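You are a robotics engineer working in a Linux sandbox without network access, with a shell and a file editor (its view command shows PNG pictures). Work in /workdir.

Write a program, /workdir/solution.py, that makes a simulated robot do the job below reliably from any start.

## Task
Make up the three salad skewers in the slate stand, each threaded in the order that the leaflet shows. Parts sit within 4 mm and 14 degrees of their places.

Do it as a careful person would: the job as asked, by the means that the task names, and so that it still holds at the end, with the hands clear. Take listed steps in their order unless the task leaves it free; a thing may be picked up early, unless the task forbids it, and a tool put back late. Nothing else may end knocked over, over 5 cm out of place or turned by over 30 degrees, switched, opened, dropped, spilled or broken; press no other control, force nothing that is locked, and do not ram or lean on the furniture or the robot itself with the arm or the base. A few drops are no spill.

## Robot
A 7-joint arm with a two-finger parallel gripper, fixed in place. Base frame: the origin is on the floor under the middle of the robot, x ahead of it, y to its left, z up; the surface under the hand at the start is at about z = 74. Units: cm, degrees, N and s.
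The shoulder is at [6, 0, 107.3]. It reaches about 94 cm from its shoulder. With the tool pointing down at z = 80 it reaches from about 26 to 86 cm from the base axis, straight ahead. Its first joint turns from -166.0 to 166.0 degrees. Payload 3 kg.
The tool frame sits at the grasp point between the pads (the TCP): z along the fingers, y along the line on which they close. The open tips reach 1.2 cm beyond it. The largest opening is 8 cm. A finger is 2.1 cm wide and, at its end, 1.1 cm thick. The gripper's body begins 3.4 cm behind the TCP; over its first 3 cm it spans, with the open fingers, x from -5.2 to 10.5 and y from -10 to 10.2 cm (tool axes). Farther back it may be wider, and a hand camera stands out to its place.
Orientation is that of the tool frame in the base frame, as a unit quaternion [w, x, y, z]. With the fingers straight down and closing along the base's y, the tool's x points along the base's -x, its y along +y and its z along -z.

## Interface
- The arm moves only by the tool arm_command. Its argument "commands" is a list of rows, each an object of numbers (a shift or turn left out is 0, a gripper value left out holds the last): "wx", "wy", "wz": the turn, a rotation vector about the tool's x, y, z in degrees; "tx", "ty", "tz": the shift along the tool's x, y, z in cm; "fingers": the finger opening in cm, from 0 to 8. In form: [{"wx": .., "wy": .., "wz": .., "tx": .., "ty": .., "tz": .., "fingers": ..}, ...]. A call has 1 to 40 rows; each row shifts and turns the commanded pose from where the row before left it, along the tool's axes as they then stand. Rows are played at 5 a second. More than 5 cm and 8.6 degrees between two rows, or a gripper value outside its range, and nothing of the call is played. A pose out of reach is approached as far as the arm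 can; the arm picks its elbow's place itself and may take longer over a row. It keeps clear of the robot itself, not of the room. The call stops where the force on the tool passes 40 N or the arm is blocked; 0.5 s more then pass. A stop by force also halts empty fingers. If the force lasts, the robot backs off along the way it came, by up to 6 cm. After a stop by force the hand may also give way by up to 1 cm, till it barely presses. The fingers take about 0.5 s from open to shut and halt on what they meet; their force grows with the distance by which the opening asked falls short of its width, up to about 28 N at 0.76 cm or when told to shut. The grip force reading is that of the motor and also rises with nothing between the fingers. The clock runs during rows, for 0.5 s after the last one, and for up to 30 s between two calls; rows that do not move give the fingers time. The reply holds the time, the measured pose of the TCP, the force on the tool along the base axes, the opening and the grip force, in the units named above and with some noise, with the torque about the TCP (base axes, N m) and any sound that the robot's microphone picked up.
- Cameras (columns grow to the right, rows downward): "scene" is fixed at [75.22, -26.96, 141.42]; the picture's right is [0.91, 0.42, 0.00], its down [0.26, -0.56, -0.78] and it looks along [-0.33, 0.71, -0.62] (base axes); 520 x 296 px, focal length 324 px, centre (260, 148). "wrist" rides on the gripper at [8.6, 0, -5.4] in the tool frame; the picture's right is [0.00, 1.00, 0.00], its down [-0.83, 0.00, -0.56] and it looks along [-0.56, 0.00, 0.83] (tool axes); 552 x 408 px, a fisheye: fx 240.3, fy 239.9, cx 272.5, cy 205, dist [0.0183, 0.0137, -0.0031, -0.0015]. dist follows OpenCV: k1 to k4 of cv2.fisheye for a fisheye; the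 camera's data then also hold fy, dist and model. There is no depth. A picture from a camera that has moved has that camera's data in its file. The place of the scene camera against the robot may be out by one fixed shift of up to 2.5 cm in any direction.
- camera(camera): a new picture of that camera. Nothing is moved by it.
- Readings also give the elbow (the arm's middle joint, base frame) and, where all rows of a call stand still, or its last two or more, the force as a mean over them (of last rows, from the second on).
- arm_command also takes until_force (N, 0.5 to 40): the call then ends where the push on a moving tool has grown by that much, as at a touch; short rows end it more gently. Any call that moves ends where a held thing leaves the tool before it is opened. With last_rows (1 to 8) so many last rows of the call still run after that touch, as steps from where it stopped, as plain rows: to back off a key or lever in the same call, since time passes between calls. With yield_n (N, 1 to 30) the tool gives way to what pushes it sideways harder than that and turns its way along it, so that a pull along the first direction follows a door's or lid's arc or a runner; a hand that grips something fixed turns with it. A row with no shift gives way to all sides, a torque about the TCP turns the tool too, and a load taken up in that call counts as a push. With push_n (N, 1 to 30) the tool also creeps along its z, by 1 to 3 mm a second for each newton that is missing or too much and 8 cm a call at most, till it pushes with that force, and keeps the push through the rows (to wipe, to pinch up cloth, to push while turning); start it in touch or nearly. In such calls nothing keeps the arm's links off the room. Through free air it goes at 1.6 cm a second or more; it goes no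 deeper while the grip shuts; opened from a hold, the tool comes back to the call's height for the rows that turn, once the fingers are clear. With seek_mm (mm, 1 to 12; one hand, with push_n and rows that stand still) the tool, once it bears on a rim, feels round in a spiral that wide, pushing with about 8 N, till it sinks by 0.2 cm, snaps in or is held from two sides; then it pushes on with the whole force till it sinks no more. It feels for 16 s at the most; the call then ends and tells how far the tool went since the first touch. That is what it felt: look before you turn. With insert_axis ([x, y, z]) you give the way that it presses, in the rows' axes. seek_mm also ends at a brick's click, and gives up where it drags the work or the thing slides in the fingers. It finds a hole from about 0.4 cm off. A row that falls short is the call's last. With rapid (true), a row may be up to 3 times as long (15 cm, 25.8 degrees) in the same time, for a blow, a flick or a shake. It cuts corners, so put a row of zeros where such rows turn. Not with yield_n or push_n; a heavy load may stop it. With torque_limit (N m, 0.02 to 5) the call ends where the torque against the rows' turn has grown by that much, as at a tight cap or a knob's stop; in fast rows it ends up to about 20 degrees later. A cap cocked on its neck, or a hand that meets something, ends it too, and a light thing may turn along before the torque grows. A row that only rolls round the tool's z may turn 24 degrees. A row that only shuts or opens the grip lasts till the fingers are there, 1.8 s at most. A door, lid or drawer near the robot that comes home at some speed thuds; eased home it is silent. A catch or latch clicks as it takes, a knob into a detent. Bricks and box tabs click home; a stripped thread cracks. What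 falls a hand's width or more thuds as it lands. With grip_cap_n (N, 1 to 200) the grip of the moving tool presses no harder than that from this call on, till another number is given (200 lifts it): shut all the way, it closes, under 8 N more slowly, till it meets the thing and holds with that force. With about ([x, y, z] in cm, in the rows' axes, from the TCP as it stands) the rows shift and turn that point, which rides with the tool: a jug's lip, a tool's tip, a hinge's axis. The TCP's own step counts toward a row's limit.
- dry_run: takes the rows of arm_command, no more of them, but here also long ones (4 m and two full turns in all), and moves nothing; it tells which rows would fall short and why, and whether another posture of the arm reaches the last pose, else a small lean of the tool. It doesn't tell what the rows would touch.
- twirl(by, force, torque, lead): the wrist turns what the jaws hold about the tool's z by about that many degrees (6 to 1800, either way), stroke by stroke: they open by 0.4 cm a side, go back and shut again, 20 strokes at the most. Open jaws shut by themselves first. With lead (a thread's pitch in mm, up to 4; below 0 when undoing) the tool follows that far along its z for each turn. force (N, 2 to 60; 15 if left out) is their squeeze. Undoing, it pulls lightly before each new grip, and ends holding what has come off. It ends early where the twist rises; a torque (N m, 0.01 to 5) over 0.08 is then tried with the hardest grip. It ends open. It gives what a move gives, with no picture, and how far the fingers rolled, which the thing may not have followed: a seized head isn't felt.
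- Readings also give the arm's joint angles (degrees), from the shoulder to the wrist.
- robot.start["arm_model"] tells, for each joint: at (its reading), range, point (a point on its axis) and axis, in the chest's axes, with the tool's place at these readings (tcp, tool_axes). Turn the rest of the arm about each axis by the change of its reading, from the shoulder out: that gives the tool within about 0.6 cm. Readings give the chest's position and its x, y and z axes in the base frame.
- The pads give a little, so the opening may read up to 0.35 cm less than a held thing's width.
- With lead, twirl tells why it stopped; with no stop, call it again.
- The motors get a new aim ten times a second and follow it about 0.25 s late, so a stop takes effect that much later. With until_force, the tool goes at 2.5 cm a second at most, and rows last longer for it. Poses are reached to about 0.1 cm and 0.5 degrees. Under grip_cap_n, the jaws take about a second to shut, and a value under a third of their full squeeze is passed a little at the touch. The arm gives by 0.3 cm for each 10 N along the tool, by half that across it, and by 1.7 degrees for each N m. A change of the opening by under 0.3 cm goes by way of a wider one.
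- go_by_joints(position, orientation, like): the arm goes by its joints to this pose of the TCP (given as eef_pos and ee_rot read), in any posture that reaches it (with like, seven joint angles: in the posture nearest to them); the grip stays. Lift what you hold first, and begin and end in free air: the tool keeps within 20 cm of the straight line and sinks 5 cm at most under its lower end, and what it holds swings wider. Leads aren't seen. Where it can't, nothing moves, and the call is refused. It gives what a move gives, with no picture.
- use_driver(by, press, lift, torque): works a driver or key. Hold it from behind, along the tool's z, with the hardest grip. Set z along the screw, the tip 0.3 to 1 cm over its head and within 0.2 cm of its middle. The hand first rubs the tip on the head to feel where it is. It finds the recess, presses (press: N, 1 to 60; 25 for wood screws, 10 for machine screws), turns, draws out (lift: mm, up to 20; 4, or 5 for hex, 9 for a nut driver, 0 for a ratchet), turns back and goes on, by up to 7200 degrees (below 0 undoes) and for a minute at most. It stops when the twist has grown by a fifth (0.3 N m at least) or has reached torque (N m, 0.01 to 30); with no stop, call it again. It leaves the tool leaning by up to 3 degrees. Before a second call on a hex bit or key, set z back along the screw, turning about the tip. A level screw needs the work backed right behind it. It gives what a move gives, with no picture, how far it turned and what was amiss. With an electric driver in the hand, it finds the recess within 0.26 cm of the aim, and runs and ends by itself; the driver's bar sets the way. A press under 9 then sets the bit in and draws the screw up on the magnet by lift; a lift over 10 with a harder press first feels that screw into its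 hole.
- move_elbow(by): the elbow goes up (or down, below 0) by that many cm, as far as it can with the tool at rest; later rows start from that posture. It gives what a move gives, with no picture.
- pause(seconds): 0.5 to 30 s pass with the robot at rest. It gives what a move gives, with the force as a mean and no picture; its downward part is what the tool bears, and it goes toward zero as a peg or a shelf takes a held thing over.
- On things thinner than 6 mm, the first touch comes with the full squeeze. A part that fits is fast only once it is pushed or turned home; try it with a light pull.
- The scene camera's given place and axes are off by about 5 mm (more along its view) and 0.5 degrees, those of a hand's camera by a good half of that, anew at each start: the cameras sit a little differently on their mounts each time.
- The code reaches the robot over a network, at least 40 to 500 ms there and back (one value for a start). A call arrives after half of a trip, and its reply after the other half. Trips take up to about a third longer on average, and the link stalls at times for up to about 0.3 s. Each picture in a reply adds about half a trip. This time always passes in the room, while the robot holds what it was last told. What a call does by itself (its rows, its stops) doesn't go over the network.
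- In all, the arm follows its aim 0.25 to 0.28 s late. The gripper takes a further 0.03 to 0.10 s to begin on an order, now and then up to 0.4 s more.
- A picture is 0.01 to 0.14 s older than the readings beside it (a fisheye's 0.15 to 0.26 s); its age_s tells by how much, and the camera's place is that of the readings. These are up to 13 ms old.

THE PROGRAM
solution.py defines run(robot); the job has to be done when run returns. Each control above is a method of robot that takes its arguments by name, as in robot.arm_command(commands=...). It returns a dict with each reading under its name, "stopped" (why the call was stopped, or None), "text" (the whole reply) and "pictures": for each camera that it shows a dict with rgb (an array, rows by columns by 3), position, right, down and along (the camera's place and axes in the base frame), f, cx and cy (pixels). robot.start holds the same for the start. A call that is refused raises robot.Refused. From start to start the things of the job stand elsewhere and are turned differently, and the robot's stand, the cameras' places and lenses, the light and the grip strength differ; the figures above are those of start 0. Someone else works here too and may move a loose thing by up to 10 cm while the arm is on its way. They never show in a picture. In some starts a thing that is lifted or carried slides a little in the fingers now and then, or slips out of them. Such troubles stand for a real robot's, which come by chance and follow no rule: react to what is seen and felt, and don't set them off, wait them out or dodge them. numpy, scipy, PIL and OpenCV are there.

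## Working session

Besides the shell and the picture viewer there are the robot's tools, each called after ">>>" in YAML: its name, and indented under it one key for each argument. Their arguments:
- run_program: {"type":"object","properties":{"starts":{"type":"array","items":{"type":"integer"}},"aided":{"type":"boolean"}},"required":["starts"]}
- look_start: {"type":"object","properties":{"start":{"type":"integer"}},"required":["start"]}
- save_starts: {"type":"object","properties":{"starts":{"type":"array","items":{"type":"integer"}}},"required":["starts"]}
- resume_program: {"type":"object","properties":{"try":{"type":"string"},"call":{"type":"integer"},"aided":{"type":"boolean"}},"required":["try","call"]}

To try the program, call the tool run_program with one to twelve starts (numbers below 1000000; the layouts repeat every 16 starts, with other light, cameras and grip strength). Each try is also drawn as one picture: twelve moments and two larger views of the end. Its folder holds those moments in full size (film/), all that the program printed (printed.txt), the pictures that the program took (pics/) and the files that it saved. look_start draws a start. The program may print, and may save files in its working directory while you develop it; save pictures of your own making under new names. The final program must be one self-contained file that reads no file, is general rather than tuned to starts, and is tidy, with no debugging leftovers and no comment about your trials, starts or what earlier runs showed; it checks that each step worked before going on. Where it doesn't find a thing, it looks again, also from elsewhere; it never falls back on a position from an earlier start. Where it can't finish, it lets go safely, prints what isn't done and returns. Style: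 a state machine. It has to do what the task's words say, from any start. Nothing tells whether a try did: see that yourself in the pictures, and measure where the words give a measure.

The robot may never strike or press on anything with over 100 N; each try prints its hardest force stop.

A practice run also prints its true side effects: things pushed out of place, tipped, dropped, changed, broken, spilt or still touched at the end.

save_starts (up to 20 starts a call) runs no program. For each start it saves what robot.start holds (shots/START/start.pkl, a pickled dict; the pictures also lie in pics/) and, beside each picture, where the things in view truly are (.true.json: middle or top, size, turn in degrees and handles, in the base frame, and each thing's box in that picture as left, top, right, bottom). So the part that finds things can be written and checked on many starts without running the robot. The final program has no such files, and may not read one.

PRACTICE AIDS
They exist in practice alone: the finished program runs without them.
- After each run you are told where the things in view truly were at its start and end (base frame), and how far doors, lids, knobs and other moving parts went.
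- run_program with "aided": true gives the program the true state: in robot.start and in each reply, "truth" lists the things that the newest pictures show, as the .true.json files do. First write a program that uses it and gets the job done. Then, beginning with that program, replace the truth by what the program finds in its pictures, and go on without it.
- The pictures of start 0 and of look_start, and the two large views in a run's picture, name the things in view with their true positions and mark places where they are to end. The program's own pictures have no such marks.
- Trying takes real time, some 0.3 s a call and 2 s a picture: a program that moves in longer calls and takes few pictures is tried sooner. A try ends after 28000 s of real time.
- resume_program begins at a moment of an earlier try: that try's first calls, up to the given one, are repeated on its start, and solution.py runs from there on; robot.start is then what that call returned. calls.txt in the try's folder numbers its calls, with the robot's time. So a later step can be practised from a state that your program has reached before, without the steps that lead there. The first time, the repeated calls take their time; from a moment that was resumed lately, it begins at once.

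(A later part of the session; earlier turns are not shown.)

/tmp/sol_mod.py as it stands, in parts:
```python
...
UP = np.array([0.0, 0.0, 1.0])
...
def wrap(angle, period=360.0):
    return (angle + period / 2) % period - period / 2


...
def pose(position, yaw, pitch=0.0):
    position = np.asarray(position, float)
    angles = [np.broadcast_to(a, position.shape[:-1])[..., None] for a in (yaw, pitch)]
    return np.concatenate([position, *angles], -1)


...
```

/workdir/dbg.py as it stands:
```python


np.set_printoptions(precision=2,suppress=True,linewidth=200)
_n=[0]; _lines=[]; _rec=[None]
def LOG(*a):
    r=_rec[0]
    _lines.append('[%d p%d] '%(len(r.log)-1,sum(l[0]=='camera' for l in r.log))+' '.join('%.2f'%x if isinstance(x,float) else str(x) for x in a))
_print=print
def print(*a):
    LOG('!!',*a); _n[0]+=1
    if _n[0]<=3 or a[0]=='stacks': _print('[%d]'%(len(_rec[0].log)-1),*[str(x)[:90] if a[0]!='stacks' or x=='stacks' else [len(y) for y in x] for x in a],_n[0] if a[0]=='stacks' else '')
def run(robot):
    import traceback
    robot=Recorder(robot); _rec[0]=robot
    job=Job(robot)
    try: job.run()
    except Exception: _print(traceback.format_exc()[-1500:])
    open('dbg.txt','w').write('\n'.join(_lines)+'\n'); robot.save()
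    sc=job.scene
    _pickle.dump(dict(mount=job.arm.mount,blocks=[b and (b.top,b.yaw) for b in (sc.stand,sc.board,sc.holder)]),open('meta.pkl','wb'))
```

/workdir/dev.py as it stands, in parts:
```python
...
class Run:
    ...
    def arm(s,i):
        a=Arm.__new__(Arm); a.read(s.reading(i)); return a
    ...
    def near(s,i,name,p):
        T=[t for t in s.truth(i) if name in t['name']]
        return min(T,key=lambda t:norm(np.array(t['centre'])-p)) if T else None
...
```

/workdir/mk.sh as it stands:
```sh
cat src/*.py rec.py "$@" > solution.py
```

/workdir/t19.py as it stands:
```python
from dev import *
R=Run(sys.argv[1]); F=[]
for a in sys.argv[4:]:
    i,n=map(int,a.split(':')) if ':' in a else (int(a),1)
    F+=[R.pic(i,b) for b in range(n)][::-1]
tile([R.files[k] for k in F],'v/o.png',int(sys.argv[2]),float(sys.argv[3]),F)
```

>>> run_program:
  starts: [1,2,3,4,5,7,8,9,10,11,14,15]
  aided: true

```text
start 1: the program ran to its end; ended at 398 s after 325 calls; force stops 0; side effects: none; picture: runs/014_start1/film.png
truly, at the start (base frame, cm): steel skewer middle [1.0, 75.4, 82.5], turned 64.0 degrees; steel skewer middle [2.9, 79.5, 82.5], turned 64.0 degrees; steel skewer middle [4.9, 83.5, 82.5], turned 64.0 degrees; cucumber chunk middle [33.2, 63.7, 74.7], turned 146.0 degrees; cheese cube middle [28.7, 38.7, 75.0], turned 171.0 degrees; cherry tomato middle [50.3, 40.0, 76.3], turned 110.0 degrees; carrot chunk middle [33.5, 75.4, 74.6], turned -33.0 degrees; black olive middle [41.1, 27.6, 75.0], turned -70.0 degrees; carrot chunk middle [43.5, 40.9, 75.8], turned 8.0 degrees; cherry tomato middle [40.0, 56.3, 76.3], turned -42.0 degrees; cucumber chunk middle [35.6, 42.0, 75.9], turned 125.0 degrees; black olive middle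 [61.1, 38.6, 76.2], turned 155.0 degrees; cheese cube middle [64.0, 51.3, 75.0], turned 92.0 degrees; cheese cube middle [57.5, 48.7, 76.2], turned -30.0 degrees; black olive middle [49.0, 58.1, 76.2], turned 115.0 degrees; carrot chunk middle [61.9, 46.7, 75.8], turned 177.0 degrees
truly, at the end (base frame, cm): steel skewer middle [15.6, 69.3, 82.5], turned -43.0 degrees; steel skewer middle [21.2, 63.6, 82.5], turned 136.0 degrees; steel skewer middle [4.5, 83.8, 82.5], turned 65.0 degrees; cucumber chunk middle [33.2, 63.7, 74.7], turned 146.0 degrees; cheese cube middle [28.7, 38.7, 75.0], turned 171.0 degrees; carrot chunk middle [33.5, 75.4, 74.6], turned -33.0 degrees; black olive middle [41.1, 27.6, 75.0], turned -70.0 degrees; cherry tomato middle [31.0, 47.0, 76.3], turned -73.0 degrees; white skewer holder middle [3.0, 79.6, 75.7], turned 65.0 degrees; slate stand middle [21.2, 63.6, 75.7], turned -45.0 degrees; press spring middle [-2.5, 107.8, 75.6], turned -45.0 degrees; vegetable terrine middle [-20.9, 97.9, 76.5], turned -45.0 degrees; red press plate middle [-12.7, 106.1, 75.8], turned -45.0 degrees; black terrine tray middle [-20.9, 97.9, 74.4], turned -45.0 degrees; press spring middle [-6.7, 112.1, 75.6], turned -45.0 degrees
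[115] take_skewer: no free way for the arm 
[126] take_skewer: no free way for the arm 
[182] take_skewer: the fingers missed the skewer 
[325] stacks [0, 0, 0] 10

start 2: the program ran to its end; ended at 827 s after 541 calls; force stops 0; side effects: none; picture: runs/014_start2/film.png
truly, at the start (base frame, cm): steel skewer middle [9.5, 71.8, 82.5], turned 11.0 degrees; steel skewer middle [13.9, 72.6, 82.5], turned 11.0 degrees; steel skewer middle [18.3, 73.5, 82.5], turned 11.0 degrees; cucumber chunk middle [54.9, 16.1, 75.9], turned 70.0 degrees; cheese cube middle [45.5, 53.5, 75.0], turned -128.0 degrees; cherry tomato middle [75.1, 35.8, 75.1], turned -163.0 degrees; carrot chunk middle [23.3, 67.8, 74.6], turned -1.0 degrees; black olive middle [14.7, 48.5, 75.0], turned 75.0 degrees; carrot chunk middle [50.9, 44.4, 75.8], turned -163.0 degrees; cherry tomato middle [37.3, 55.6, 75.1], turned 167.0 degrees; cucumber chunk middle [35.3, 33.2, 75.9], turned -160.0 degrees; black olive middle [60.2, 44.8, 76.2], turned -57.0 degrees; cheese cube middle [65.1, 33.1, 76.2], turned -140.0 degrees; cheese cube middle [43.2, 49.3, 75.0], turned 172.0 degrees; black olive middle [25.7, 32.5, 75.0], turned 118.0 degrees; carrot chunk middle [38.2, 23.4, 75.3], turned 126.0 degrees
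truly, at the end (base frame, cm): steel skewer middle [19.1, 58.7, 82.5], turned -43.0 degrees; cucumber chunk middle [24.7, 53.0, 83.3], turned 158.0 degrees; cheese cube middle [24.7, 53.0, 87.1], turned 135.0 degrees; cherry tomato middle [24.8, 53.0, 81.4], turned -72.0 degrees; carrot chunk middle [24.8, 53.1, 79.6], turned -63.0 degrees; black olive middle [19.0, 58.7, 87.0], turned 61.0 degrees; carrot chunk middle [19.1, 58.6, 85.3], turned 107.0 degrees; cherry tomato middle [19.1, 58.7, 83.5], turned -162.0 degrees; cucumber chunk middle [30.2, 47.3, 85.1], turned -70.0 degrees; black olive middle [30.3, 47.3, 82.0], turned -150.0 degrees; cheese cube middle [30.3, 47.3, 80.0], turned -46.0 degrees; cheese cube middle [19.1, 58.6, 81.4], turned 46.0 degrees; black olive middle [24.7, 53.0, 85.0], turned 42.0 degrees; carrot chunk middle [30.2, 47.3, 83.7], turned 27.0 degrees; cucumber chunk middle [19.1, 58.6, 79.7], turned -23.0 degrees; cherry tomato middle [30.1, 47.2, 86.9], turned 90.0 degrees
[541] stacks [5, 5, 5] 1

start 3: the program ran to its end; ended at 693 s after 618 calls; force stops 0; side effects: skewer is still touched; picture: runs/014_start3/film.png
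truly, at the start (base frame, cm): steel skewer middle [4.9, 76.8, 82.5], turned 42.0 degrees; steel skewer middle [8.3, 79.8, 82.5], turned 42.0 degrees; steel skewer middle [11.7, 82.8, 82.5], turned 42.0 degrees; cucumber chunk middle [65.1, 33.0, 75.9], turned 44.0 degrees; cheese cube middle [55.7, 48.9, 76.2], turned 134.0 degrees; cherry tomato middle [21.3, 53.0, 75.1], turned -166.0 degrees; carrot chunk middle [66.1, 62.4, 74.6], turned 115.0 degrees; black olive middle [41.4, 24.3, 75.0], turned 68.0 degrees; carrot chunk middle [53.4, 37.0, 75.8], turned 56.0 degrees; cherry tomato middle [40.7, 48.2, 76.3], turned -61.0 degrees; cucumber chunk middle [35.7, 42.8, 75.9], turned -146.0 degrees; black olive middle [37.1, 29.8, 75.0], turned -109.0 degrees; cheese cube middle [69.9, 34.3, 75.0], turned 98.0 degrees; cheese cube middle [49.2, 48.1, 76.2], turned -93.0 degrees; black olive middle [45.3, 32.2, 76.2], turned -177.0 degrees; carrot chunk middle [24.9, 46.4, 74.6], turned 104.0 degrees
truly, at the end (base frame, cm): steel skewer middle [19.0, 65.9, 98.0], turned 123.0 degrees; steel skewer middle [8.3, 79.8, 82.5], turned 42.0 degrees; steel skewer middle [11.7, 82.8, 82.5], turned 42.0 degrees; cherry tomato middle [21.3, 53.0, 75.1], turned -166.0 degrees; black olive middle [41.4, 24.3, 75.0], turned 68.0 degrees; cherry tomato middle [40.7, 48.2, 76.3], turned -61.0 degrees; cucumber chunk middle [35.7, 42.8, 75.9], turned -146.0 degrees; black olive middle [37.1, 29.8, 75.0], turned -109.0 degrees; carrot chunk middle [24.9, 46.4, 74.6], turned 104.0 degrees; cucumber chunk middle [55.1, 56.5, 75.9], turned 41.0 degrees; cherry tomato middle [42.3, 66.5, 75.1], turned 81.0 degrees; slate stand middle [24.8, 60.1, 75.7], turned -45.0 degrees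; white skewer holder middle [8.3, 79.8, 75.7], turned 42.0 degrees; skewer leaflet middle [50.8, 84.2, 87.3], turned -46.0 degrees
[133] plant_skewer: the handle doesn't find its socket 
[206] plant_skewer: the handle doesn't find its socket 
[274] plant_skewer: the handle doesn't find its socket 
[618] stacks [0, 0, 0] 10

start 4: the program ran to its end; ended at 1050 s after 653 calls; force stops 0; side effects: skewer is still touched; picture: runs/014_start4/film.png
truly, at the start (base frame, cm): steel skewer middle [-2.0, 71.3, 82.5], turned 77.0 degrees; steel skewer middle [-1.0, 75.7, 82.5], turned 77.0 degrees; steel skewer middle [0.1, 80.1, 82.5], turned 77.0 degrees; cucumber chunk middle [26.5, 54.9, 74.7], turned 20.0 degrees; cheese cube middle [24.3, 61.2, 75.0], turned -30.0 degrees; cherry tomato middle [23.9, 28.4, 75.2], turned 140.0 degrees; carrot chunk middle [45.5, 20.9, 75.8], turned 37.0 degrees; black olive middle [28.7, 60.1, 75.0], turned -140.0 degrees; carrot chunk middle [67.8, 46.2, 74.6], turned -83.0 degrees; cherry tomato middle [65.5, 28.7, 75.1], turned -127.0 degrees; cucumber chunk middle [36.1, 61.4, 74.7], turned -57.0 degrees; black olive middle [34.2, 50.4, 76.2], turned 152.0 degrees; cheese cube middle [48.7, 52.5, 75.0], turned 86.0 degrees; cheese cube middle [32.5, 20.9, 75.0], turned 2.0 degrees; black olive middle [36.3, 30.8, 76.2], turned -105.0 degrees; carrot chunk middle [33.8, 34.1, 75.8], turned 144.0 degrees
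truly, at the end (base frame, cm): steel skewer middle [8.5, 62.2, 82.5], turned -47.0 degrees; steel skewer middle [14.0, 57.0, 98.1], turned 124.0 degrees; steel skewer middle [0.1, 80.1, 82.5], turned 77.0 degrees; cucumber chunk middle [26.5, 54.9, 74.7], turned 20.0 degrees; cheese cube middle [24.3, 61.2, 75.0], turned -30.0 degrees; cherry tomato middle [23.9, 28.4, 75.2], turned 140.0 degrees; carrot chunk middle [45.5, 20.9, 75.8], turned 37.0 degrees; black olive middle [28.7, 60.1, 75.0], turned -140.0 degrees; carrot chunk middle [67.8, 46.2, 74.6], turned -83.0 degrees; cherry tomato middle [65.5, 28.7, 75.1], turned -127.0 degrees; cucumber chunk middle [36.1, 61.4, 74.7], turned -57.0 degrees; black olive middle [34.2, 50.4, 76.2], turned 152.0 degrees; cheese cube middle [48.7, 52.5, 75.0], turned 86.0 degrees; cheese cube middle [32.5, 20.9, 75.0], turned 2.0 degrees; black olive middle [36.3, 30.8, 76.2], turned -105.0 degrees; carrot chunk middle [33.8, 34.1, 75.8], turned 144.0 degrees
[144] plant_skewer: the handle doesn't find its socket 
[199] plant_skewer: the handle doesn't find its socket 
[257] plant_skewer: the handle doesn't find its socket 
[653] stacks [0, 0, 0] 10

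start 5: the program ran to its end; ended at 1144 s after 716 calls; force stops 0; side effects: none; picture: runs/014_start5/film.png
truly, at the start (base frame, cm): steel skewer middle [1.5, 71.5, 82.5], turned 31.0 degrees; steel skewer middle [5.3, 73.8, 82.5], turned 31.0 degrees; steel skewer middle [9.2, 76.0, 82.5], turned 31.0 degrees; cucumber chunk middle [70.6, 34.5, 74.7], turned 124.0 degrees; cheese cube middle [52.2, 20.2, 76.2], turned 103.0 degrees; cherry tomato middle [68.1, 40.4, 75.1], turned -107.0 degrees; carrot chunk middle [57.3, 27.7, 75.8], turned -88.0 degrees; black olive middle [35.5, 37.9, 76.2], turned -29.0 degrees; carrot chunk middle [45.1, 30.3, 75.8], turned 141.0 degrees; cherry tomato middle [46.1, 54.9, 76.3], turned 13.0 degrees; cucumber chunk middle [64.6, 49.5, 74.7], turned 40.0 degrees; black olive middle [42.8, 16.8, 74.9], turned 132.0 degrees; cheese cube middle [39.0, 20.6, 75.0], turned 53.0 degrees; cheese cube middle [54.4, 47.3, 76.2], turned -129.0 degrees; black olive middle [34.2, 48.1, 75.0], turned 179.0 degrees; carrot chunk middle [63.1, 57.0, 74.6], turned 165.0 degrees
truly, at the end (base frame, cm): cucumber chunk middle [21.3, 56.6, 83.3], turned -12.0 degrees; cheese cube middle [26.9, 50.9, 80.0], turned 136.0 degrees; cherry tomato middle [26.9, 50.8, 86.9], turned 104.0 degrees; carrot chunk middle [21.3, 56.6, 79.6], turned -179.0 degrees; black olive middle [26.9, 50.9, 82.0], turned -117.0 degrees; cherry tomato middle [15.5, 62.2, 83.5], turned -48.0 degrees; cucumber chunk middle [15.5, 62.2, 79.7], turned 131.0 degrees; black olive middle [21.3, 56.5, 85.0], turned -112.0 degrees; cheese cube middle [21.2, 56.5, 87.1], turned 45.0 degrees; cheese cube middle [15.5, 62.2, 81.4], turned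 -45.0 degrees; black olive middle [15.5, 62.1, 87.0], turned 89.0 degrees; carrot chunk middle [15.5, 62.2, 85.3], turned -17.0 degrees; cucumber chunk middle [26.8, 50.8, 85.1], turned 95.0 degrees; cherry tomato middle [21.2, 56.5, 81.4], turned -132.0 degrees; slate stand middle [21.2, 56.6, 75.7], turned -45.0 degrees; white garnish board middle [47.7, 36.4, 74.6], turned -45.0 degrees
[396] choose: no carrot is in sight 
[397] choose: no carrot is in sight 
[431] choose: no carrot is in sight 
[716] stacks [5, 5, 5] 7

start 7: the program ran to its end; ended at 636 s after 417 calls; force stops 0; side effects: skewer is still touched; picture: runs/014_start7/film.png
truly, at the start (base frame, cm): steel skewer middle [44.9, 59.2, 82.5], turned 16.0 degrees; steel skewer middle [49.2, 60.5, 82.5], turned 16.0 degrees; steel skewer middle [53.5, 61.7, 82.5], turned 16.0 degrees; cucumber chunk middle [61.7, 8.9, 75.9], turned 167.0 degrees; cheese cube middle [54.8, 32.3, 75.0], turned 61.0 degrees; cherry tomato middle [34.8, 26.7, 75.1], turned -65.0 degrees; carrot chunk middle [43.2, -17.2, 75.8], turned 130.0 degrees; black olive middle [57.8, -11.4, 76.2], turned 32.0 degrees; carrot chunk middle [36.2, -16.5, 75.8], turned 51.0 degrees; cherry tomato middle [38.8, -6.9, 76.3], turned 18.0 degrees; cucumber chunk middle [67.2, -12.8, 74.7], turned 78.0 degrees; black olive middle [46.1, -10.9, 76.2], turned -100.0 degrees; cheese cube middle [34.2, 22.1, 75.0], turned -164.0 degrees; cheese cube middle [50.0, -7.1, 76.2], turned 115.0 degrees; black olive middle [53.5, -14.2, 76.2], turned -73.0 degrees; carrot chunk middle [57.9, 16.6, 74.6], turned -113.0 degrees
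truly, at the end (base frame, cm): steel skewer middle [45.0, 41.8, 98.0], turned -102.0 degrees; steel skewer middle [49.2, 60.5, 82.5], turned 16.0 degrees; steel skewer middle [53.5, 61.7, 82.5], turned 16.0 degrees; cucumber chunk middle [61.7, 8.9, 75.9], turned 167.0 degrees; cheese cube middle [54.8, 32.3, 75.0], turned 61.0 degrees; cherry tomato middle [34.8, 26.7, 75.1], turned -65.0 degrees; carrot chunk middle [43.2, -17.2, 75.8], turned 130.0 degrees; black olive middle [57.8, -11.4, 76.2], turned 32.0 degrees; carrot chunk middle [36.2, -16.5, 75.8], turned 51.0 degrees; cherry tomato middle [38.8, -6.9, 76.3], turned 18.0 degrees; cucumber chunk middle [67.2, -12.8, 74.7], turned 78.0 degrees; black olive middle [46.1, -10.9, 76.2], turned -100.0 degrees; cheese cube middle [34.2, 22.1, 75.0], turned -164.0 degrees; cheese cube middle [50.0, -7.1, 76.2], turned 115.0 degrees; black olive middle [53.5, -14.2, 76.2], turned -73.0 degrees; carrot chunk middle [57.9, 16.6, 74.6], turned -113.0 degrees
[132] plant_skewer: the handle doesn't find its socket 
[195] plant_skewer: the handle doesn't find its socket 
[259] plant_skewer: the handle doesn't find its socket 
[417] stacks [0, 0, 0] 10

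start 8: the program ran to its end; ended at 931 s after 711 calls; force stops 0; side effects: skewer is still touched; picture: runs/014_start8/film.png
truly, at the start (base frame, cm): steel skewer middle [10.2, 59.0, 82.5], turned 38.0 degrees; steel skewer middle [13.7, 61.8, 82.5], turned 38.0 degrees; steel skewer middle [17.2, 64.5, 82.5], turned 38.0 degrees; cucumber chunk middle [44.2, 53.0, 74.7], turned 99.0 degrees; cheese cube middle [53.2, 11.6, 76.2], turned 128.0 degrees; cherry tomato middle [38.0, 38.7, 75.3], turned -18.0 degrees; carrot chunk middle [52.4, 31.7, 75.8], turned 149.0 degrees; black olive middle [36.8, 50.6, 75.0], turned 107.0 degrees; carrot chunk middle [57.0, 20.1, 75.8], turned 154.0 degrees; cherry tomato middle [54.7, 47.2, 76.3], turned -40.0 degrees; cucumber chunk middle [78.6, 33.8, 74.7], turned -67.0 degrees; black olive middle [65.4, 12.2, 74.9], turned 43.0 degrees; cheese cube middle [35.2, 25.0, 75.0], turned 140.0 degrees; cheese cube middle [46.1, 14.3, 75.0], turned 99.0 degrees; black olive middle [67.1, 27.6, 76.2], turned 93.0 degrees; carrot chunk middle [55.4, 39.4, 75.8], turned 128.0 degrees
truly, at the end (base frame, cm): steel skewer middle [22.5, 55.4, 98.2], turned 146.0 degrees; steel skewer middle [13.7, 61.8, 82.5], turned 38.0 degrees; steel skewer middle [17.2, 64.6, 82.5], turned 38.0 degrees; cucumber chunk middle [44.2, 53.0, 74.7], turned 99.0 degrees; cheese cube middle [53.2, 11.6, 76.2], turned 128.0 degrees; cherry tomato middle [38.0, 38.7, 75.3], turned -18.0 degrees; carrot chunk middle [52.4, 31.7, 75.8], turned 149.0 degrees; black olive middle [36.8, 50.6, 75.0], turned 107.0 degrees; carrot chunk middle [57.0, 20.1, 75.8], turned 154.0 degrees; cherry tomato middle [54.7, 47.2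, 76.3], turned -40.0 degrees; cucumber chunk middle [78.6, 33.8, 74.7], turned -67.0 degrees; black olive middle [65.4, 12.2, 74.9], turned 43.0 degrees; cheese cube middle [35.2, 25.0, 75.0], turned 140.0 degrees; cheese cube middle [46.1, 14.3, 75.0], turned 99.0 degrees; black olive middle [67.1, 27.6, 76.2], turned 93.0 degrees; carrot chunk middle [55.4, 39.4, 75.8], turned 128.0 degrees
[136] plant_skewer: the handle doesn't find its socket 
[221] plant_skewer: the handle doesn't find its socket 
[287] plant_skewer: the handle doesn't find its socket 
[711] stacks [0, 0, 0] 10

start 9: the program ran to its end; ended at 935 s after 764 calls; force stops 0; side effects: skewer is still touched; picture: runs/014_start9/film.png
truly, at the start (base frame, cm): steel skewer middle [20.1, 72.0, 82.5], turned 40.0 degrees; steel skewer middle [23.5, 74.9, 82.5], turned 40.0 degrees; steel skewer middle [26.9, 77.8, 82.5], turned 40.0 degrees; cucumber chunk middle [51.0, 20.2, 75.9], turned 32.0 degrees; cheese cube middle [45.2, 50.8, 75.0], turned -145.0 degrees; cherry tomato middle [42.3, 60.1, 75.1], turned -59.0 degrees; carrot chunk middle [63.4, 27.9, 75.8], turned 105.0 degrees; black olive middle [54.9, 15.8, 76.2], turned 127.0 degrees; carrot chunk middle [69.8, 51.0, 74.6], turned 118.0 degrees; cherry tomato middle [57.8, 32.2, 76.3], turned 54.0 degrees; cucumber chunk middle [61.2, 17.7, 75.9], turned 87.0 degrees; black olive middle [54.9, 48.9, 76.2], turned 6.0 degrees; cheese cube middle [44.8, 22.3, 75.0], turned -112.0 degrees; cheese cube middle [80.7, 30.2, 75.0], turned 112.0 degrees; black olive middle [60.7, 46.0, 76.2], turned 171.0 degrees; carrot chunk middle [30.4, 42.1, 74.6], turned -9.0 degrees
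truly, at the end (base frame, cm): steel skewer middle [25.8, 58.9, 97.9], turned -31.0 degrees; steel skewer middle [23.5, 74.9, 82.5], turned 40.0 degrees; steel skewer middle [26.9, 77.8, 82.5], turned 40.0 degrees; cucumber chunk middle [51.0, 20.2, 75.9], turned 32.0 degrees; cheese cube middle [45.2, 50.8, 75.0], turned -145.0 degrees; cherry tomato middle [42.3, 60.1, 75.1], turned -59.0 degrees; carrot chunk middle [63.4, 27.9, 75.8], turned 105.0 degrees; black olive middle [54.9, 15.8, 76.2], turned 127.0 degrees; carrot chunk middle [69.8, 51.0, 74.6], turned 118.0 degrees; cherry tomato middle [57.8, 32.2, 76.3], turned 54.0 degrees; cucumber chunk middle [61.2, 17.7, 75.9], turned 87.0 degrees; black olive middle [54.9, 48.9, 76.2], turned 6.0 degrees; cheese cube middle [44.8, 22.3, 75.0], turned -112.0 degrees; cheese cube middle [80.7, 30.2, 75.0], turned 112.0 degrees; black olive middle [60.7, 46.0, 76.2], turned 171.0 degrees; carrot chunk middle [30.4, 42.1, 74.6], turned -9.0 degrees
[126] plant_skewer: the handle doesn't find its socket 
[203] plant_skewer: the handle doesn't find its socket 
[276] plant_skewer: the handle doesn't find its socket 
[764] stacks [0, 0, 0] 10

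start 10: the program ran to its end; ended at 641 s after 522 calls; force stops 0; side effects: skewer is still touched; picture: runs/014_start10/film.png
truly, at the start (base frame, cm): steel skewer middle [12.6, 69.0, 82.5], turned 73.0 degrees; steel skewer middle [14.0, 73.3, 82.5], turned 73.0 degrees; steel skewer middle [15.3, 77.6, 82.5], turned 73.0 degrees; cucumber chunk middle [31.6, 65.4, 74.7], turned -131.0 degrees; cheese cube middle [33.9, 39.5, 75.0], turned -29.0 degrees; cherry tomato middle [44.9, 54.8, 75.1], turned 118.0 degrees; carrot chunk middle [54.9, 25.3, 75.8], turned -112.0 degrees; black olive middle [52.3, 54.2, 74.9], turned 33.0 degrees; carrot chunk middle [22.2, 51.1, 74.6], turned 101.0 degrees; cherry tomato middle [55.9, 48.9, 76.3], turned 121.0 degrees; cucumber chunk middle [36.3, 60.8, 74.7], turned 116.0 degrees; black olive middle [60.1, 19.3, 76.2], turned 37.0 degrees; cheese cube middle [71.4, 38.0, 76.2], turned 119.0 degrees; cheese cube middle [72.9, 33.6, 76.2], turned 162.0 degrees; black olive middle [50.4, 23.0, 76.2], turned -60.0 degrees; carrot chunk middle [38.0, 35.6, 75.8], turned -111.0 degrees
truly, at the end (base frame, cm): steel skewer middle [28.5, 56.2, 97.8], turned -34.0 degrees; steel skewer middle [15.3, 77.6, 82.5], turned 73.0 degrees; cucumber chunk middle [31.6, 65.4, 74.7], turned -131.0 degrees; cheese cube middle [33.9, 39.5, 75.0], turned -29.0 degrees; cherry tomato middle [44.9, 54.8, 75.1], turned 118.0 degrees; carrot chunk middle [54.9, 25.3, 75.8], turned -112.0 degrees; black olive middle [52.3, 54.2, 74.9], turned 33.0 degrees; carrot chunk middle [22.2, 51.1, 74.6], turned 101.0 degrees; cherry tomato middle [55.9, 48.9, 76.3], turned 121.0 degrees; cucumber chunk middle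 [36.3, 60.8, 74.7], turned 116.0 degrees; black olive middle [60.1, 19.3, 76.2], turned 37.0 degrees; cheese cube middle [71.4, 38.0, 76.2], turned 119.0 degrees; cheese cube middle [72.9, 33.6, 76.2], turned 162.0 degrees; black olive middle [50.4, 23.0, 76.2], turned -60.0 degrees; carrot chunk middle [38.0, 35.6, 75.8], turned -111.0 degrees; cucumber chunk middle [66.6, 35.0, 75.9], turned 148.0 degrees
[166] plant_skewer: the handle doesn't find its socket 
[236] plant_skewer: the handle doesn't find its socket 
[309] plant_skewer: the handle doesn't find its socket 
[522] stacks [0, 0, 0] 10

start 11: the program ran to its end; ended at 1011 s after 695 calls; force stops 0; side effects: skewer is still touched; picture: runs/014_start11/film.png
truly, at the start (base frame, cm): steel skewer middle [11.9, 69.3, 82.5], turned 79.0 degrees; steel skewer middle [12.7, 73.7, 82.5], turned 79.0 degrees; steel skewer middle [13.6, 78.1, 82.5], turned 79.0 degrees; cucumber chunk middle [43.9, 58.3, 74.7], turned -47.0 degrees; cheese cube middle [53.7, 52.3, 76.2], turned -137.0 degrees; cherry tomato middle [68.1, 20.3, 75.2], turned -85.0 degrees; carrot chunk middle [67.7, 30.1, 75.8], turned 178.0 degrees; black olive middle [55.0, 32.1, 76.2], turned 140.0 degrees; carrot chunk middle [59.5, 16.0, 74.6], turned 33.0 degrees; cherry tomato middle [50.4, 59.6, 75.1], turned 156.0 degrees; cucumber chunk middle [62.8, 43.0, 75.9], turned -136.0 degrees; black olive middle [78.3, 44.0, 75.0], turned -132.0 degrees; cheese cube middle [51.1, 48.4, 76.2], turned 50.0 degrees; cheese cube middle [60.3, 27.1, 76.2], turned -2.0 degrees; black olive middle [75.0, 33.7, 75.0], turned -115.0 degrees; carrot chunk middle [60.2, 54.4, 75.8], turned -40.0 degrees
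truly, at the end (base frame, cm): steel skewer middle [26.2, 65.8, 82.5], turned 135.0 degrees; steel skewer middle [31.3, 60.7, 98.0], turned 124.0 degrees; steel skewer middle [13.6, 78.1, 82.5], turned 79.0 degrees; cucumber chunk middle [43.9, 58.3, 74.7], turned -47.0 degrees; cheese cube middle [53.7, 52.3, 76.2], turned -137.0 degrees; cherry tomato middle [68.1, 20.3, 75.2], turned -85.0 degrees; carrot chunk middle [67.7, 30.1, 75.8], turned 178.0 degrees; black olive middle [55.0, 32.1, 76.2], turned 140.0 degrees; carrot chunk middle [59.5, 16.0, 74.6], turned 33.0 degrees; cherry tomato middle [50.4, 59.6, 75.1], turned 156.0 degrees; cucumber chunk middle [62.8, 43.0, 75.9], turned -136.0 degrees; cheese cube middle [51.1, 48.4, 76.2], turned 50.0 degrees; cheese cube middle [60.3, 27.1, 76.2], turned -2.0 degrees; black olive middle [75.0, 33.7, 75.0], turned -115.0 degrees; carrot chunk middle [60.2, 54.4, 75.8], turned -40.0 degrees; cucumber chunk middle [49.7, 28.4, 75.9], turned 169.0 degrees
[160] plant_skewer: the handle doesn't find its socket 
[230] plant_skewer: the handle doesn't find its socket 
[294] plant_skewer: the handle doesn't find its socket 
[695] stacks [0, 0, 0] 10

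start 14: the program ran to its end; ended at 978 s after 653 calls; force stops 0; side effects: none; picture: runs/014_start14/film.png
truly, at the start (base frame, cm): steel skewer middle [48.3, 56.7, 82.5], turned 13.0 degrees; steel skewer middle [52.7, 57.7, 82.5], turned 13.0 degrees; steel skewer middle [57.1, 58.7, 82.5], turned 13.0 degrees; cucumber chunk middle [64.7, 12.9, 75.9], turned 95.0 degrees; cheese cube middle [62.0, -6.6, 76.2], turned 19.0 degrees; cherry tomato middle [41.8, 3.8, 75.1], turned -37.0 degrees; carrot chunk middle [70.8, 26.3, 74.6], turned 25.0 degrees; black olive middle [57.0, -12.8, 76.2], turned 2.0 degrees; carrot chunk middle [48.8, 9.8, 75.8], turned -2.0 degrees; cherry tomato middle [68.7, -18.0, 75.3], turned -130.0 degrees; cucumber chunk middle [79.3, -5.2, 74.7], turned 13.0 degrees; black olive middle [78.6, 5.3, 75.0], turned -25.0 degrees; cheese cube middle [69.9, 19.3, 75.0], turned 8.0 degrees; cheese cube middle [67.3, -3.0, 76.2], turned -89.0 degrees; black olive middle [44.3, 18.2, 75.0], turned -3.0 degrees; carrot chunk middle [49.2, 18.7, 75.2], turned 6.0 degrees
truly, at the end (base frame, cm): steel skewer middle [55.0, 43.0, 82.5], turned -89.0 degrees; cucumber chunk middle [54.9, 35.0, 83.3], turned 6.0 degrees; cheese cube middle [54.9, 35.0, 87.1], turned -90.0 degrees; cherry tomato middle [55.0, 27.0, 86.9], turned -69.0 degrees; carrot chunk middle [54.9, 35.0, 79.6], turned -67.0 degrees; black olive middle [55.0, 43.1, 87.0], turned 93.0 degrees; cucumber chunk middle [55.0, 43.0, 79.7], turned -78.0 degrees; black olive middle [54.9, 35.0, 85.0], turned -114.0 degrees; cheese cube middle [54.9, 43.0, 81.4], turned -90.0 degrees; cheese cube middle [55.1, 27.0, 80.0], turned -1.0 degrees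; carrot chunk middle [54.9, 43.0, 85.3], turned 23.0 degrees; cucumber chunk middle [55.0, 27.0, 85.1], turned -65.0 degrees; cherry tomato middle [54.9, 43.0, 83.5], turned 165.0 degrees; slate stand middle [55.0, 35.0, 75.7], turned -90.0 degrees; white garnish board middle [59.5, 2.0, 74.6], turned -90.0 degrees; white skewer holder middle [52.7, 57.8, 75.7], turned 12.0 degrees
[653] stacks [5, 5, 5] 1

start 15: the program ran to its end; ended at 324 s after 258 calls; force stops 0; side effects: skewer is still touched; picture: runs/014_start15/film.png
truly, at the start (base frame, cm): steel skewer middle [0.0, 69.8, 82.5], turned 15.0 degrees; steel skewer middle [4.3, 71.0, 82.5], turned 15.0 degrees; steel skewer middle [8.7, 72.1, 82.5], turned 15.0 degrees; cucumber chunk middle [32.0, 44.6, 74.7], turned -169.0 degrees; cheese cube middle [44.1, 31.7, 76.2], turned 157.0 degrees; cherry tomato middle [58.8, 40.9, 75.1], turned 44.0 degrees; carrot chunk middle [20.6, 71.0, 74.6], turned 7.0 degrees; black olive middle [4.0, 42.9, 75.0], turned 99.0 degrees; carrot chunk middle [18.1, 35.1, 74.6], turned -76.0 degrees; cherry tomato middle [55.2, 13.5, 75.2], turned -148.0 degrees; cucumber chunk middle [51.3, 27.3, 75.9], turned -137.0 degrees; black olive middle [10.0, 40.7, 75.0], turned 2.0 degrees; cheese cube middle [62.6, 32.0, 75.0], turned 23.0 degrees; cheese cube middle [19.7, 25.7, 75.0], turned 36.0 degrees; black olive middle [33.9, 34.5, 76.2], turned -39.0 degrees; carrot chunk middle [34.8, 9.5, 74.6], turned -139.0 degrees
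truly, at the end (base frame, cm): steel skewer middle [8.5, 55.2, 82.5], turned -45.0 degrees; steel skewer middle [14.1, 49.5, 82.5], turned 132.0 degrees; steel skewer middle [20.2, 43.4, 98.1], turned -55.0 degrees; cucumber chunk middle [32.0, 44.6, 74.7], turned -169.0 degrees; cheese cube middle [44.1, 31.7, 76.2], turned 157.0 degrees; cherry tomato middle [58.8, 40.9, 75.1], turned 44.0 degrees; carrot chunk middle [20.6, 71.0, 74.6], turned 7.0 degrees; black olive middle [4.0, 42.9, 75.0], turned 99.0 degrees; carrot chunk middle [18.1, 35.1, 74.6], turned -76.0 degrees; cherry tomato middle [55.2, 13.5, 75.2], turned -148.0 degrees; cucumber chunk middle [51.3, 27.3, 75.9], turned -137.0 degrees; black olive middle [10.0, 40.7, 75.0], turned 2.0 degrees; cheese cube middle [62.6, 32.0, 75.0], turned 23.0 degrees; cheese cube middle [19.7, 25.7, 75.0], turned 36.0 degrees; black olive middle [33.9, 34.5, 76.2], turned -39.0 degrees; carrot chunk middle [34.8, 9.5, 74.6], turned -139.0 degrees
[174] plant_skewer: the handle doesn't find its socket 
[235] plant_skewer: the handle doesn't find its socket 
[239] plant_skewer: the socket isn't where it was 
[258] stacks [0, 0, 0] 10
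```

```bash
cd /workdir
cat > t21.py <<'EOF'
from dev import *
for d in sys.argv[1:]:
    R=Run(d); print(d,'holder yaw %.1f'%R.holder.yaw)
    G=[i for i,l in enumerate(R.L) if l[1].get('grip_cap_n')==200]
    for g in G[:3]:
        out=[]
        for i in range(g-2,g+9):
            T=R.L[i][2].get('truth')
            if not T: continue
            a=R.arm(i); t=R.near(i,'skewer',a.position-6*UP)
            if t: 
                c=(np.array(t['centre'])-a.position)@a.axes
                out.append(f"{i-g}:{wrap(t['yaw']-a.pose[3],180):.0f}/t{t['tilt']}/{c[0]:.1f},{c[1]:.1f},{c[2]:.1f}")
        a=R.arm(g); print('  ',g,'p%.0f gap %.2f'%(a.pose[4],a.gap),a.force,' '.join(out))
    print('   ',[l for i,l in R.lines if l.startswith('skewer')][:2], [l[6:] for i,l in R.lines if l.startswith('plant')][:6])
EOF
python3 t21.py 014_start{2,3,4,7,8,9,10,14,15}
```

```text
014_start2 holder yaw 10.4
   60 p-0 gap 0.19 [-0.1 -1.2  0.2] -2:1/t0/0.1,-0.0,5.9 -1:1/t0/0.1,0.1,6.0 0:1/t0/0.0,-0.0,6.0 1:1/t0/0.0,0.0,6.1 2:1/t0/0.0,0.0,6.1 3:2/t0/0.0,0.0,6.0 4:2/t0/0.0,0.0,6.0 5:2/t0/0.1,0.0,6.0 6:2/t0/0.1,0.0,6.0 7:3/t0/0.0,0.0,6.1 8:3/t0/0.0,0.0,6.1
   85 p0 gap 0.21 [0.7 0.  0. ] -2:0/t0/0.1,-0.0,10.0 -1:0/t0/0.1,-0.0,5.9 0:0/t0/0.0,-0.0,5.9 1:0/t0/-0.0,-0.0,5.9 2:0/t0/-0.0,-0.0,5.9 3:1/t0/-0.0,-0.0,5.9 4:1/t0/-0.0,-0.0,5.9 5:1/t0/-0.0,0.0,5.9 6:1/t0/-0.0,-0.0,5.9 7:4/t0/-0.0,0.0,5.9 8:4/t0/-0.0,0.0,5.9
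   111 p0 gap 0.20 [ 0.  -0.8  0.1] -2:0/t0/-0.1,-0.1,6.0 -1:0/t0/-0.1,-0.2,6.0 0:0/t0/-0.1,-0.0,6.0 1:1/t0/-0.1,-0.0,6.0 2:1/t0/-0.1,-0.0,6.0 3:1/t0/-0.1,-0.1,6.0 4:1/t0/-0.1,-0.1,6.0 5:2/t0/-0.1,0.0,6.0 6:3/t0/0.0,-0.0,6.0 7:2/t0/0.0,-0.0,6.0 8:2/t0/0.1,-0.0,10.5
    ['skewer [ 0.03 -0.02 13.53] [-0.   -0.04 -0.  ] [-0.   -0.02 -0.  ]', 'skewer [-0.01 -0.08 13.42] [ 0.    0.05 -0.  ] [-0.   -0.14 -0.  ]'] ['0.00 2.35', '0.00 2.29', '0.00 2.29']
014_start3 holder yaw 42.4
   58 p0 gap 0.18 [0.2 0.2 0.2] -2:-0/t0/-0.2,-0.0,6.0 -1:-1/t0/-0.0,0.0,6.0 0:-2/t0/-0.0,-0.0,6.0 1:-2/t0/-0.1,0.0,6.1 2:-2/t0/-0.1,0.0,6.1 3:-4/t0/-0.2,-0.0,6.1 4:-4/t0/-0.2,-0.0,6.1 5:-7/t0/-0.0,0.0,6.1 6:-10/t0/-0.1,-0.0,6.1 7:-11/t0/-0.1,0.0,6.1 8:-11/t0/-0.1,0.0,6.1
    ['skewer [-0.01 -0.01 13.54] [-0.   0.1  0. ] [-0.    0.12  0.  ]', 'skewer [-0.01  0.09 13.54] [-0.    0.06  0.  ] [-0.  0.  0.]'] ['0.00 0.09', '0.15 -0.02', '-0.15 -0.01', '0.30 0.00', '-0.30 -0.10', '0.45 0.02']
014_start4 holder yaw 77.1
   57 p0 gap 0.18 [ 0.3 -0.4 -0.1] -2:0/t0/0.0,-0.1,5.9 -1:0/t0/0.0,-0.1,6.1 0:0/t0/0.0,0.0,6.0 1:-1/t0/0.0,0.0,6.1 2:-1/t0/0.0,0.0,6.1 3:-0/t1/0.1,0.0,6.0 4:-0/t1/0.1,0.0,6.1 5:-1/t1/0.0,-0.0,6.1 6:-2/t0/0.1,0.0,6.1 7:-2/t0/0.1,0.0,6.1 8:-2/t0/0.2,0.0,10.6
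   82 p0 gap 0.18 [0.5 0.4 0.5] -2:-0/t0/-0.1,-0.0,6.0 -1:-0/t0/-0.0,0.0,6.0 0:-0/t0/-0.1,-0.1,5.9 1:-1/t0/-0.0,-0.0,6.0 2:-1/t0/-0.0,-0.0,6.0 3:-2/t0/-0.1,-0.0,5.9 4:-2/t0/-0.1,-0.0,5.9 5:-2/t0/-0.1,-0.1,6.0 6:-2/t0/-0.1,0.0,6.0 7:-3/t0/-0.1,-0.0,6.0 8:-3/t0/-0.0,-0.0,6.0
    ['skewer [ 0.16 -0.03 13.55] [ 0.   -0.05 -0.  ] [ 0.   -0.05 -0.  ]', 'skewer [-0.11 -0.19 13.45] [0.   0.09 0.  ] [-0.  -0.2 -0. ]'] ['0.00 2.29', '0.00 0.10', '0.15 -0.03', '-0.15 -0.05', '0.30 -0.19', '-0.30 -0.10']
014_start7 holder yaw 17.0
   58 p0 gap 0.16 [-0.8 -0.3 -0.8] -2:-1/t0/-0.1,0.1,6.0 -1:-1/t0/-0.0,-0.0,6.1 0:-1/t0/-0.0,-0.0,6.1 1:-2/t0/-0.0,0.0,6.1 2:-2/t0/-0.0,0.0,6.1 3:-3/t0/-0.0,0.0,6.1 4:-3/t1/-0.0,0.0,6.1 5:-5/t1/-0.0,-0.0,6.1 6:-6/t1/-0.0,-0.0,6.1 7:-7/t1/-0.1,0.0,6.1 8:-10/t0/-0.0,0.0,6.1
    ['skewer [ 0.15  0.   13.57] [-0.   -0.12  0.  ] [-0.  -0.1  0. ]', 'skewer [ 0.15 -0.12 13.57] [0.   0.05 0.  ] [0.   0.04 0.  ]'] ['0.00 -0.09', '0.15 -0.05', '-0.15 0.02', '0.30 -0.20', '-0.30 -0.11', '0.45 -0.19']
014_start8 holder yaw 36.9
   60 p-0 gap 0.15 [ 0.   0.1 -0.5] -2:1/t0/0.0,0.1,6.0 -1:1/t0/-0.1,0.0,5.9 0:1/t0/-0.0,0.0,5.9 1:2/t0/-0.0,0.0,5.9 2:2/t0/-0.0,0.0,6.0 3:3/t0/0.1,-0.0,6.0 4:3/t0/0.1,-0.0,6.0 5:4/t0/0.1,-0.0,6.0 6:5/t0/0.0,0.0,6.0 7:5/t0/-0.0,0.0,6.0 8:6/t0/-0.0,0.0,6.1
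    ['skewer [-0.1  -0.09 13.45] [ 0.    0.03 -0.  ] [-0.01 -0.14 -0.  ]', 'skewer [-0.1  -0.06 13.45] [-0.   -0.03 -0.  ] [0. 0. 0.]'] ['0.00 -0.04', '0.15 -0.16', '-0.15 0.01', '0.30 -0.06', '-0.30 -0.06', '0.45 -0.04']
014_start9 holder yaw 40.1
   57 p0 gap 0.17 [ 1.  -0.6 -0.3] -2:-0/t0/0.1,-0.0,10.0 -1:0/t0/0.2,-0.0,6.0 0:-0/t0/0.1,0.0,6.0 1:1/t0/0.2,-0.0,6.0 2:1/t0/0.2,-0.0,6.0 3:1/t0/0.2,-0.0,6.0 4:1/t0/0.2,-0.0,6.0 5:2/t0/0.2,-0.0,6.1 6:2/t0/0.1,0.0,6.1 7:4/t1/0.1,0.0,6.0 8:5/t1/0.1,-0.1,6.0
    ['skewer [ 0.05  0.01 13.49] [ 0.    0.09 -0.  ] [ 0.    0.15 -0.  ]', 'skewer [ 0.05  0.1  13.49] [-0.   -0.02 -0.  ] [0.   0.08 0.  ]'] ['0.00 0.14', '0.15 -0.05', '-0.15 -0.06', '0.30 -0.12', '-0.30 -0.11', '0.45 -0.16']
014_start10 holder yaw 72.2
   63 p-0 gap 0.21 [-1.4  0.3  0.5] -2:1/t0/-0.1,0.1,6.0 -1:1/t0/-0.1,0.2,6.1 0:1/t0/0.0,0.1,6.1 1:1/t0/-0.0,-0.0,6.1 2:1/t0/-0.0,-0.0,6.1 3:2/t0/-0.0,-0.0,6.1 4:2/t0/-0.0,-0.0,6.1 5:1/t0/-0.1,-0.0,6.1 6:2/t0/0.0,-0.0,6.2 7:2/t0/-0.1,0.0,6.1 8:2/t1/-0.1,0.0,6.1
   90 p-0 gap 0.18 [-0.3  0.6  0.3] -2:1/t0/0.1,-0.2,6.1 -1:1/t0/0.1,-0.1,6.0 0:1/t0/0.0,-0.0,6.0 1:1/t0/0.1,-0.0,6.0 2:1/t0/0.1,-0.0,6.0 3:2/t0/0.0,0.0,6.0 4:2/t0/0.0,0.0,6.0 5:2/t0/0.1,-0.0,6.1 6:2/t0/0.1,-0.0,6.1 7:2/t0/0.1,0.0,6.1 8:3/t0/0.1,0.0,6.1
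    ['skewer [-0.05  0.02 13.57] [-0.   -0.09  0.  ] [-0.   -0.02  0.  ]', 'skewer [ 0.04 -0.02 13.52] [0.   0.01 0.  ] [0. 0. 0.]'] ['0.00 2.22', '0.00 -0.00', '0.15 -0.23', '-0.15 -0.03', '0.30 -0.09', '-0.30 -0.19']
014_start14 holder yaw 12.5
   58 p0 gap 0.20 [-0.5 -0.7 -0.5] -2:1/t0/0.2,0.1,6.0 -1:1/t0/0.1,0.1,6.0 0:1/t0/0.1,-0.0,6.0 1:1/t0/0.1,-0.0,6.0 2:1/t0/0.1,-0.0,6.0 3:1/t0/0.1,0.1,6.1 4:1/t0/0.1,0.1,6.1 5:1/t0/0.1,0.0,6.0 6:1/t0/0.1,-0.0,6.0 7:1/t0/0.1,0.0,6.1 8:1/t0/0.1,-0.0,6.0
   91 p-0 gap 0.18 [ 0.9 -0.1  0.1] -2:-1/t0/-0.3,-0.0,6.0 -1:-1/t0/-0.2,0.1,5.9 0:-1/t0/-0.2,-0.0,5.9 1:-1/t0/-0.1,-0.0,6.0 2:-1/t0/-0.1,-0.0,6.0 3:-1/t0/-0.1,0.1,5.9 4:-1/t0/-0.1,0.1,5.9 5:-1/t0/-0.1,-0.0,5.9 6:-1/t0/-0.2,0.0,5.9 7:-1/t0/-0.2,-0.0,6.0 8:-1/t0/-0.2,-0.0,6.0
   126 p0 gap 0.19 [-0.8 -0.6 -0.4] -2:-1/t0/0.2,-0.0,6.0 -1:-1/t0/0.3,0.1,6.0 0:-1/t0/0.3,0.1,6.0 1:-1/t0/0.1,0.0,6.0 2:-1/t0/0.1,0.0,6.0 3:-1/t1/0.2,-0.0,6.0 4:-1/t1/0.2,-0.0,6.0 5:-1/t1/0.2,0.0,6.0 6:-1/t1/0.2,-0.0,6.1 7:0/t0/0.1,0.0,6.1 8:0/t2/0.1,-0.2,6.1
    ['skewer [-0.    0.01 13.51] [ 0.   0.1 -0. ] [ 0.    0.13 -0.  ]', 'skewer [-0.16  0.08 13.42] [-0.    0.09 -0.  ] [-0.    0.19 -0.  ]'] ['0.00 2.37', '0.00 2.26', '0.00 2.28']
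014_start15 holder yaw 15.1
   56 p0 gap 0.17 [ 0.4  0.  -1. ] -2:-0/t0/-0.0,0.0,10.0 -1:-0/t0/-0.0,0.1,6.0 0:-0/t0/-0.0,-0.0,6.0 1:-0/t0/-0.1,0.0,6.0 2:-0/t0/-0.1,0.0,6.0 3:0/t0/-0.1,0.0,6.0 4:0/t0/-0.1,0.0,6.0 5:0/t0/-0.1,0.0,6.0 6:0/t0/-0.1,0.0,6.0 7:0/t0/0.0,0.0,6.0 8:0/t0/0.0,0.0,6.0
   89 p0 gap 0.19 [-0.1 -1.4 -0.6] -2:-0/t0/0.1,-0.0,6.1 -1:-1/t0/0.0,-0.1,6.0 0:-1/t0/0.0,0.0,6.0 1:-1/t0/-0.0,0.0,6.0 2:-1/t0/-0.0,0.0,6.0 3:-1/t0/-0.0,0.0,6.1 4:-1/t0/-0.0,0.0,6.1 5:-1/t0/-0.1,-0.0,6.0 6:-1/t0/-0.0,-0.0,5.9 7:-1/t0/-0.0,-0.0,6.0 8:-2/t0/-0.0,-0.0,6.0
   116 p0 gap 0.15 [ 0.8 -0.9 -0.2] -2:-0/t0/-0.1,0.2,5.9 -1:-0/t0/-0.1,0.1,6.0 0:-0/t0/-0.1,-0.0,6.0 1:-0/t0/-0.0,-0.0,6.0 2:-0/t0/-0.0,-0.0,6.0 3:-10/t0/-0.1,-0.0,6.0 4:-10/t0/-0.1,-0.0,6.0 5:-11/t0/-0.1,-0.1,6.0 6:-10/t0/-0.0,0.0,6.1 7:-11/t0/-0.0,0.1,6.1 8:-11/t0/0.0,0.0,6.0
    ['skewer [ 0.02 -0.04 13.51] [ 0.   -0.06 -0.  ] [ 0.   -0.07 -0.  ]', 'skewer [-0.07  0.05 13.46] [ 0.   -0.16  0.  ] [-0.    0.03  0.  ]'] ['0.00 2.30', '0.00 2.23', '0.00 0.00', '0.15 -0.08', '-0.15 -0.07', '0.30 -0.07']
```

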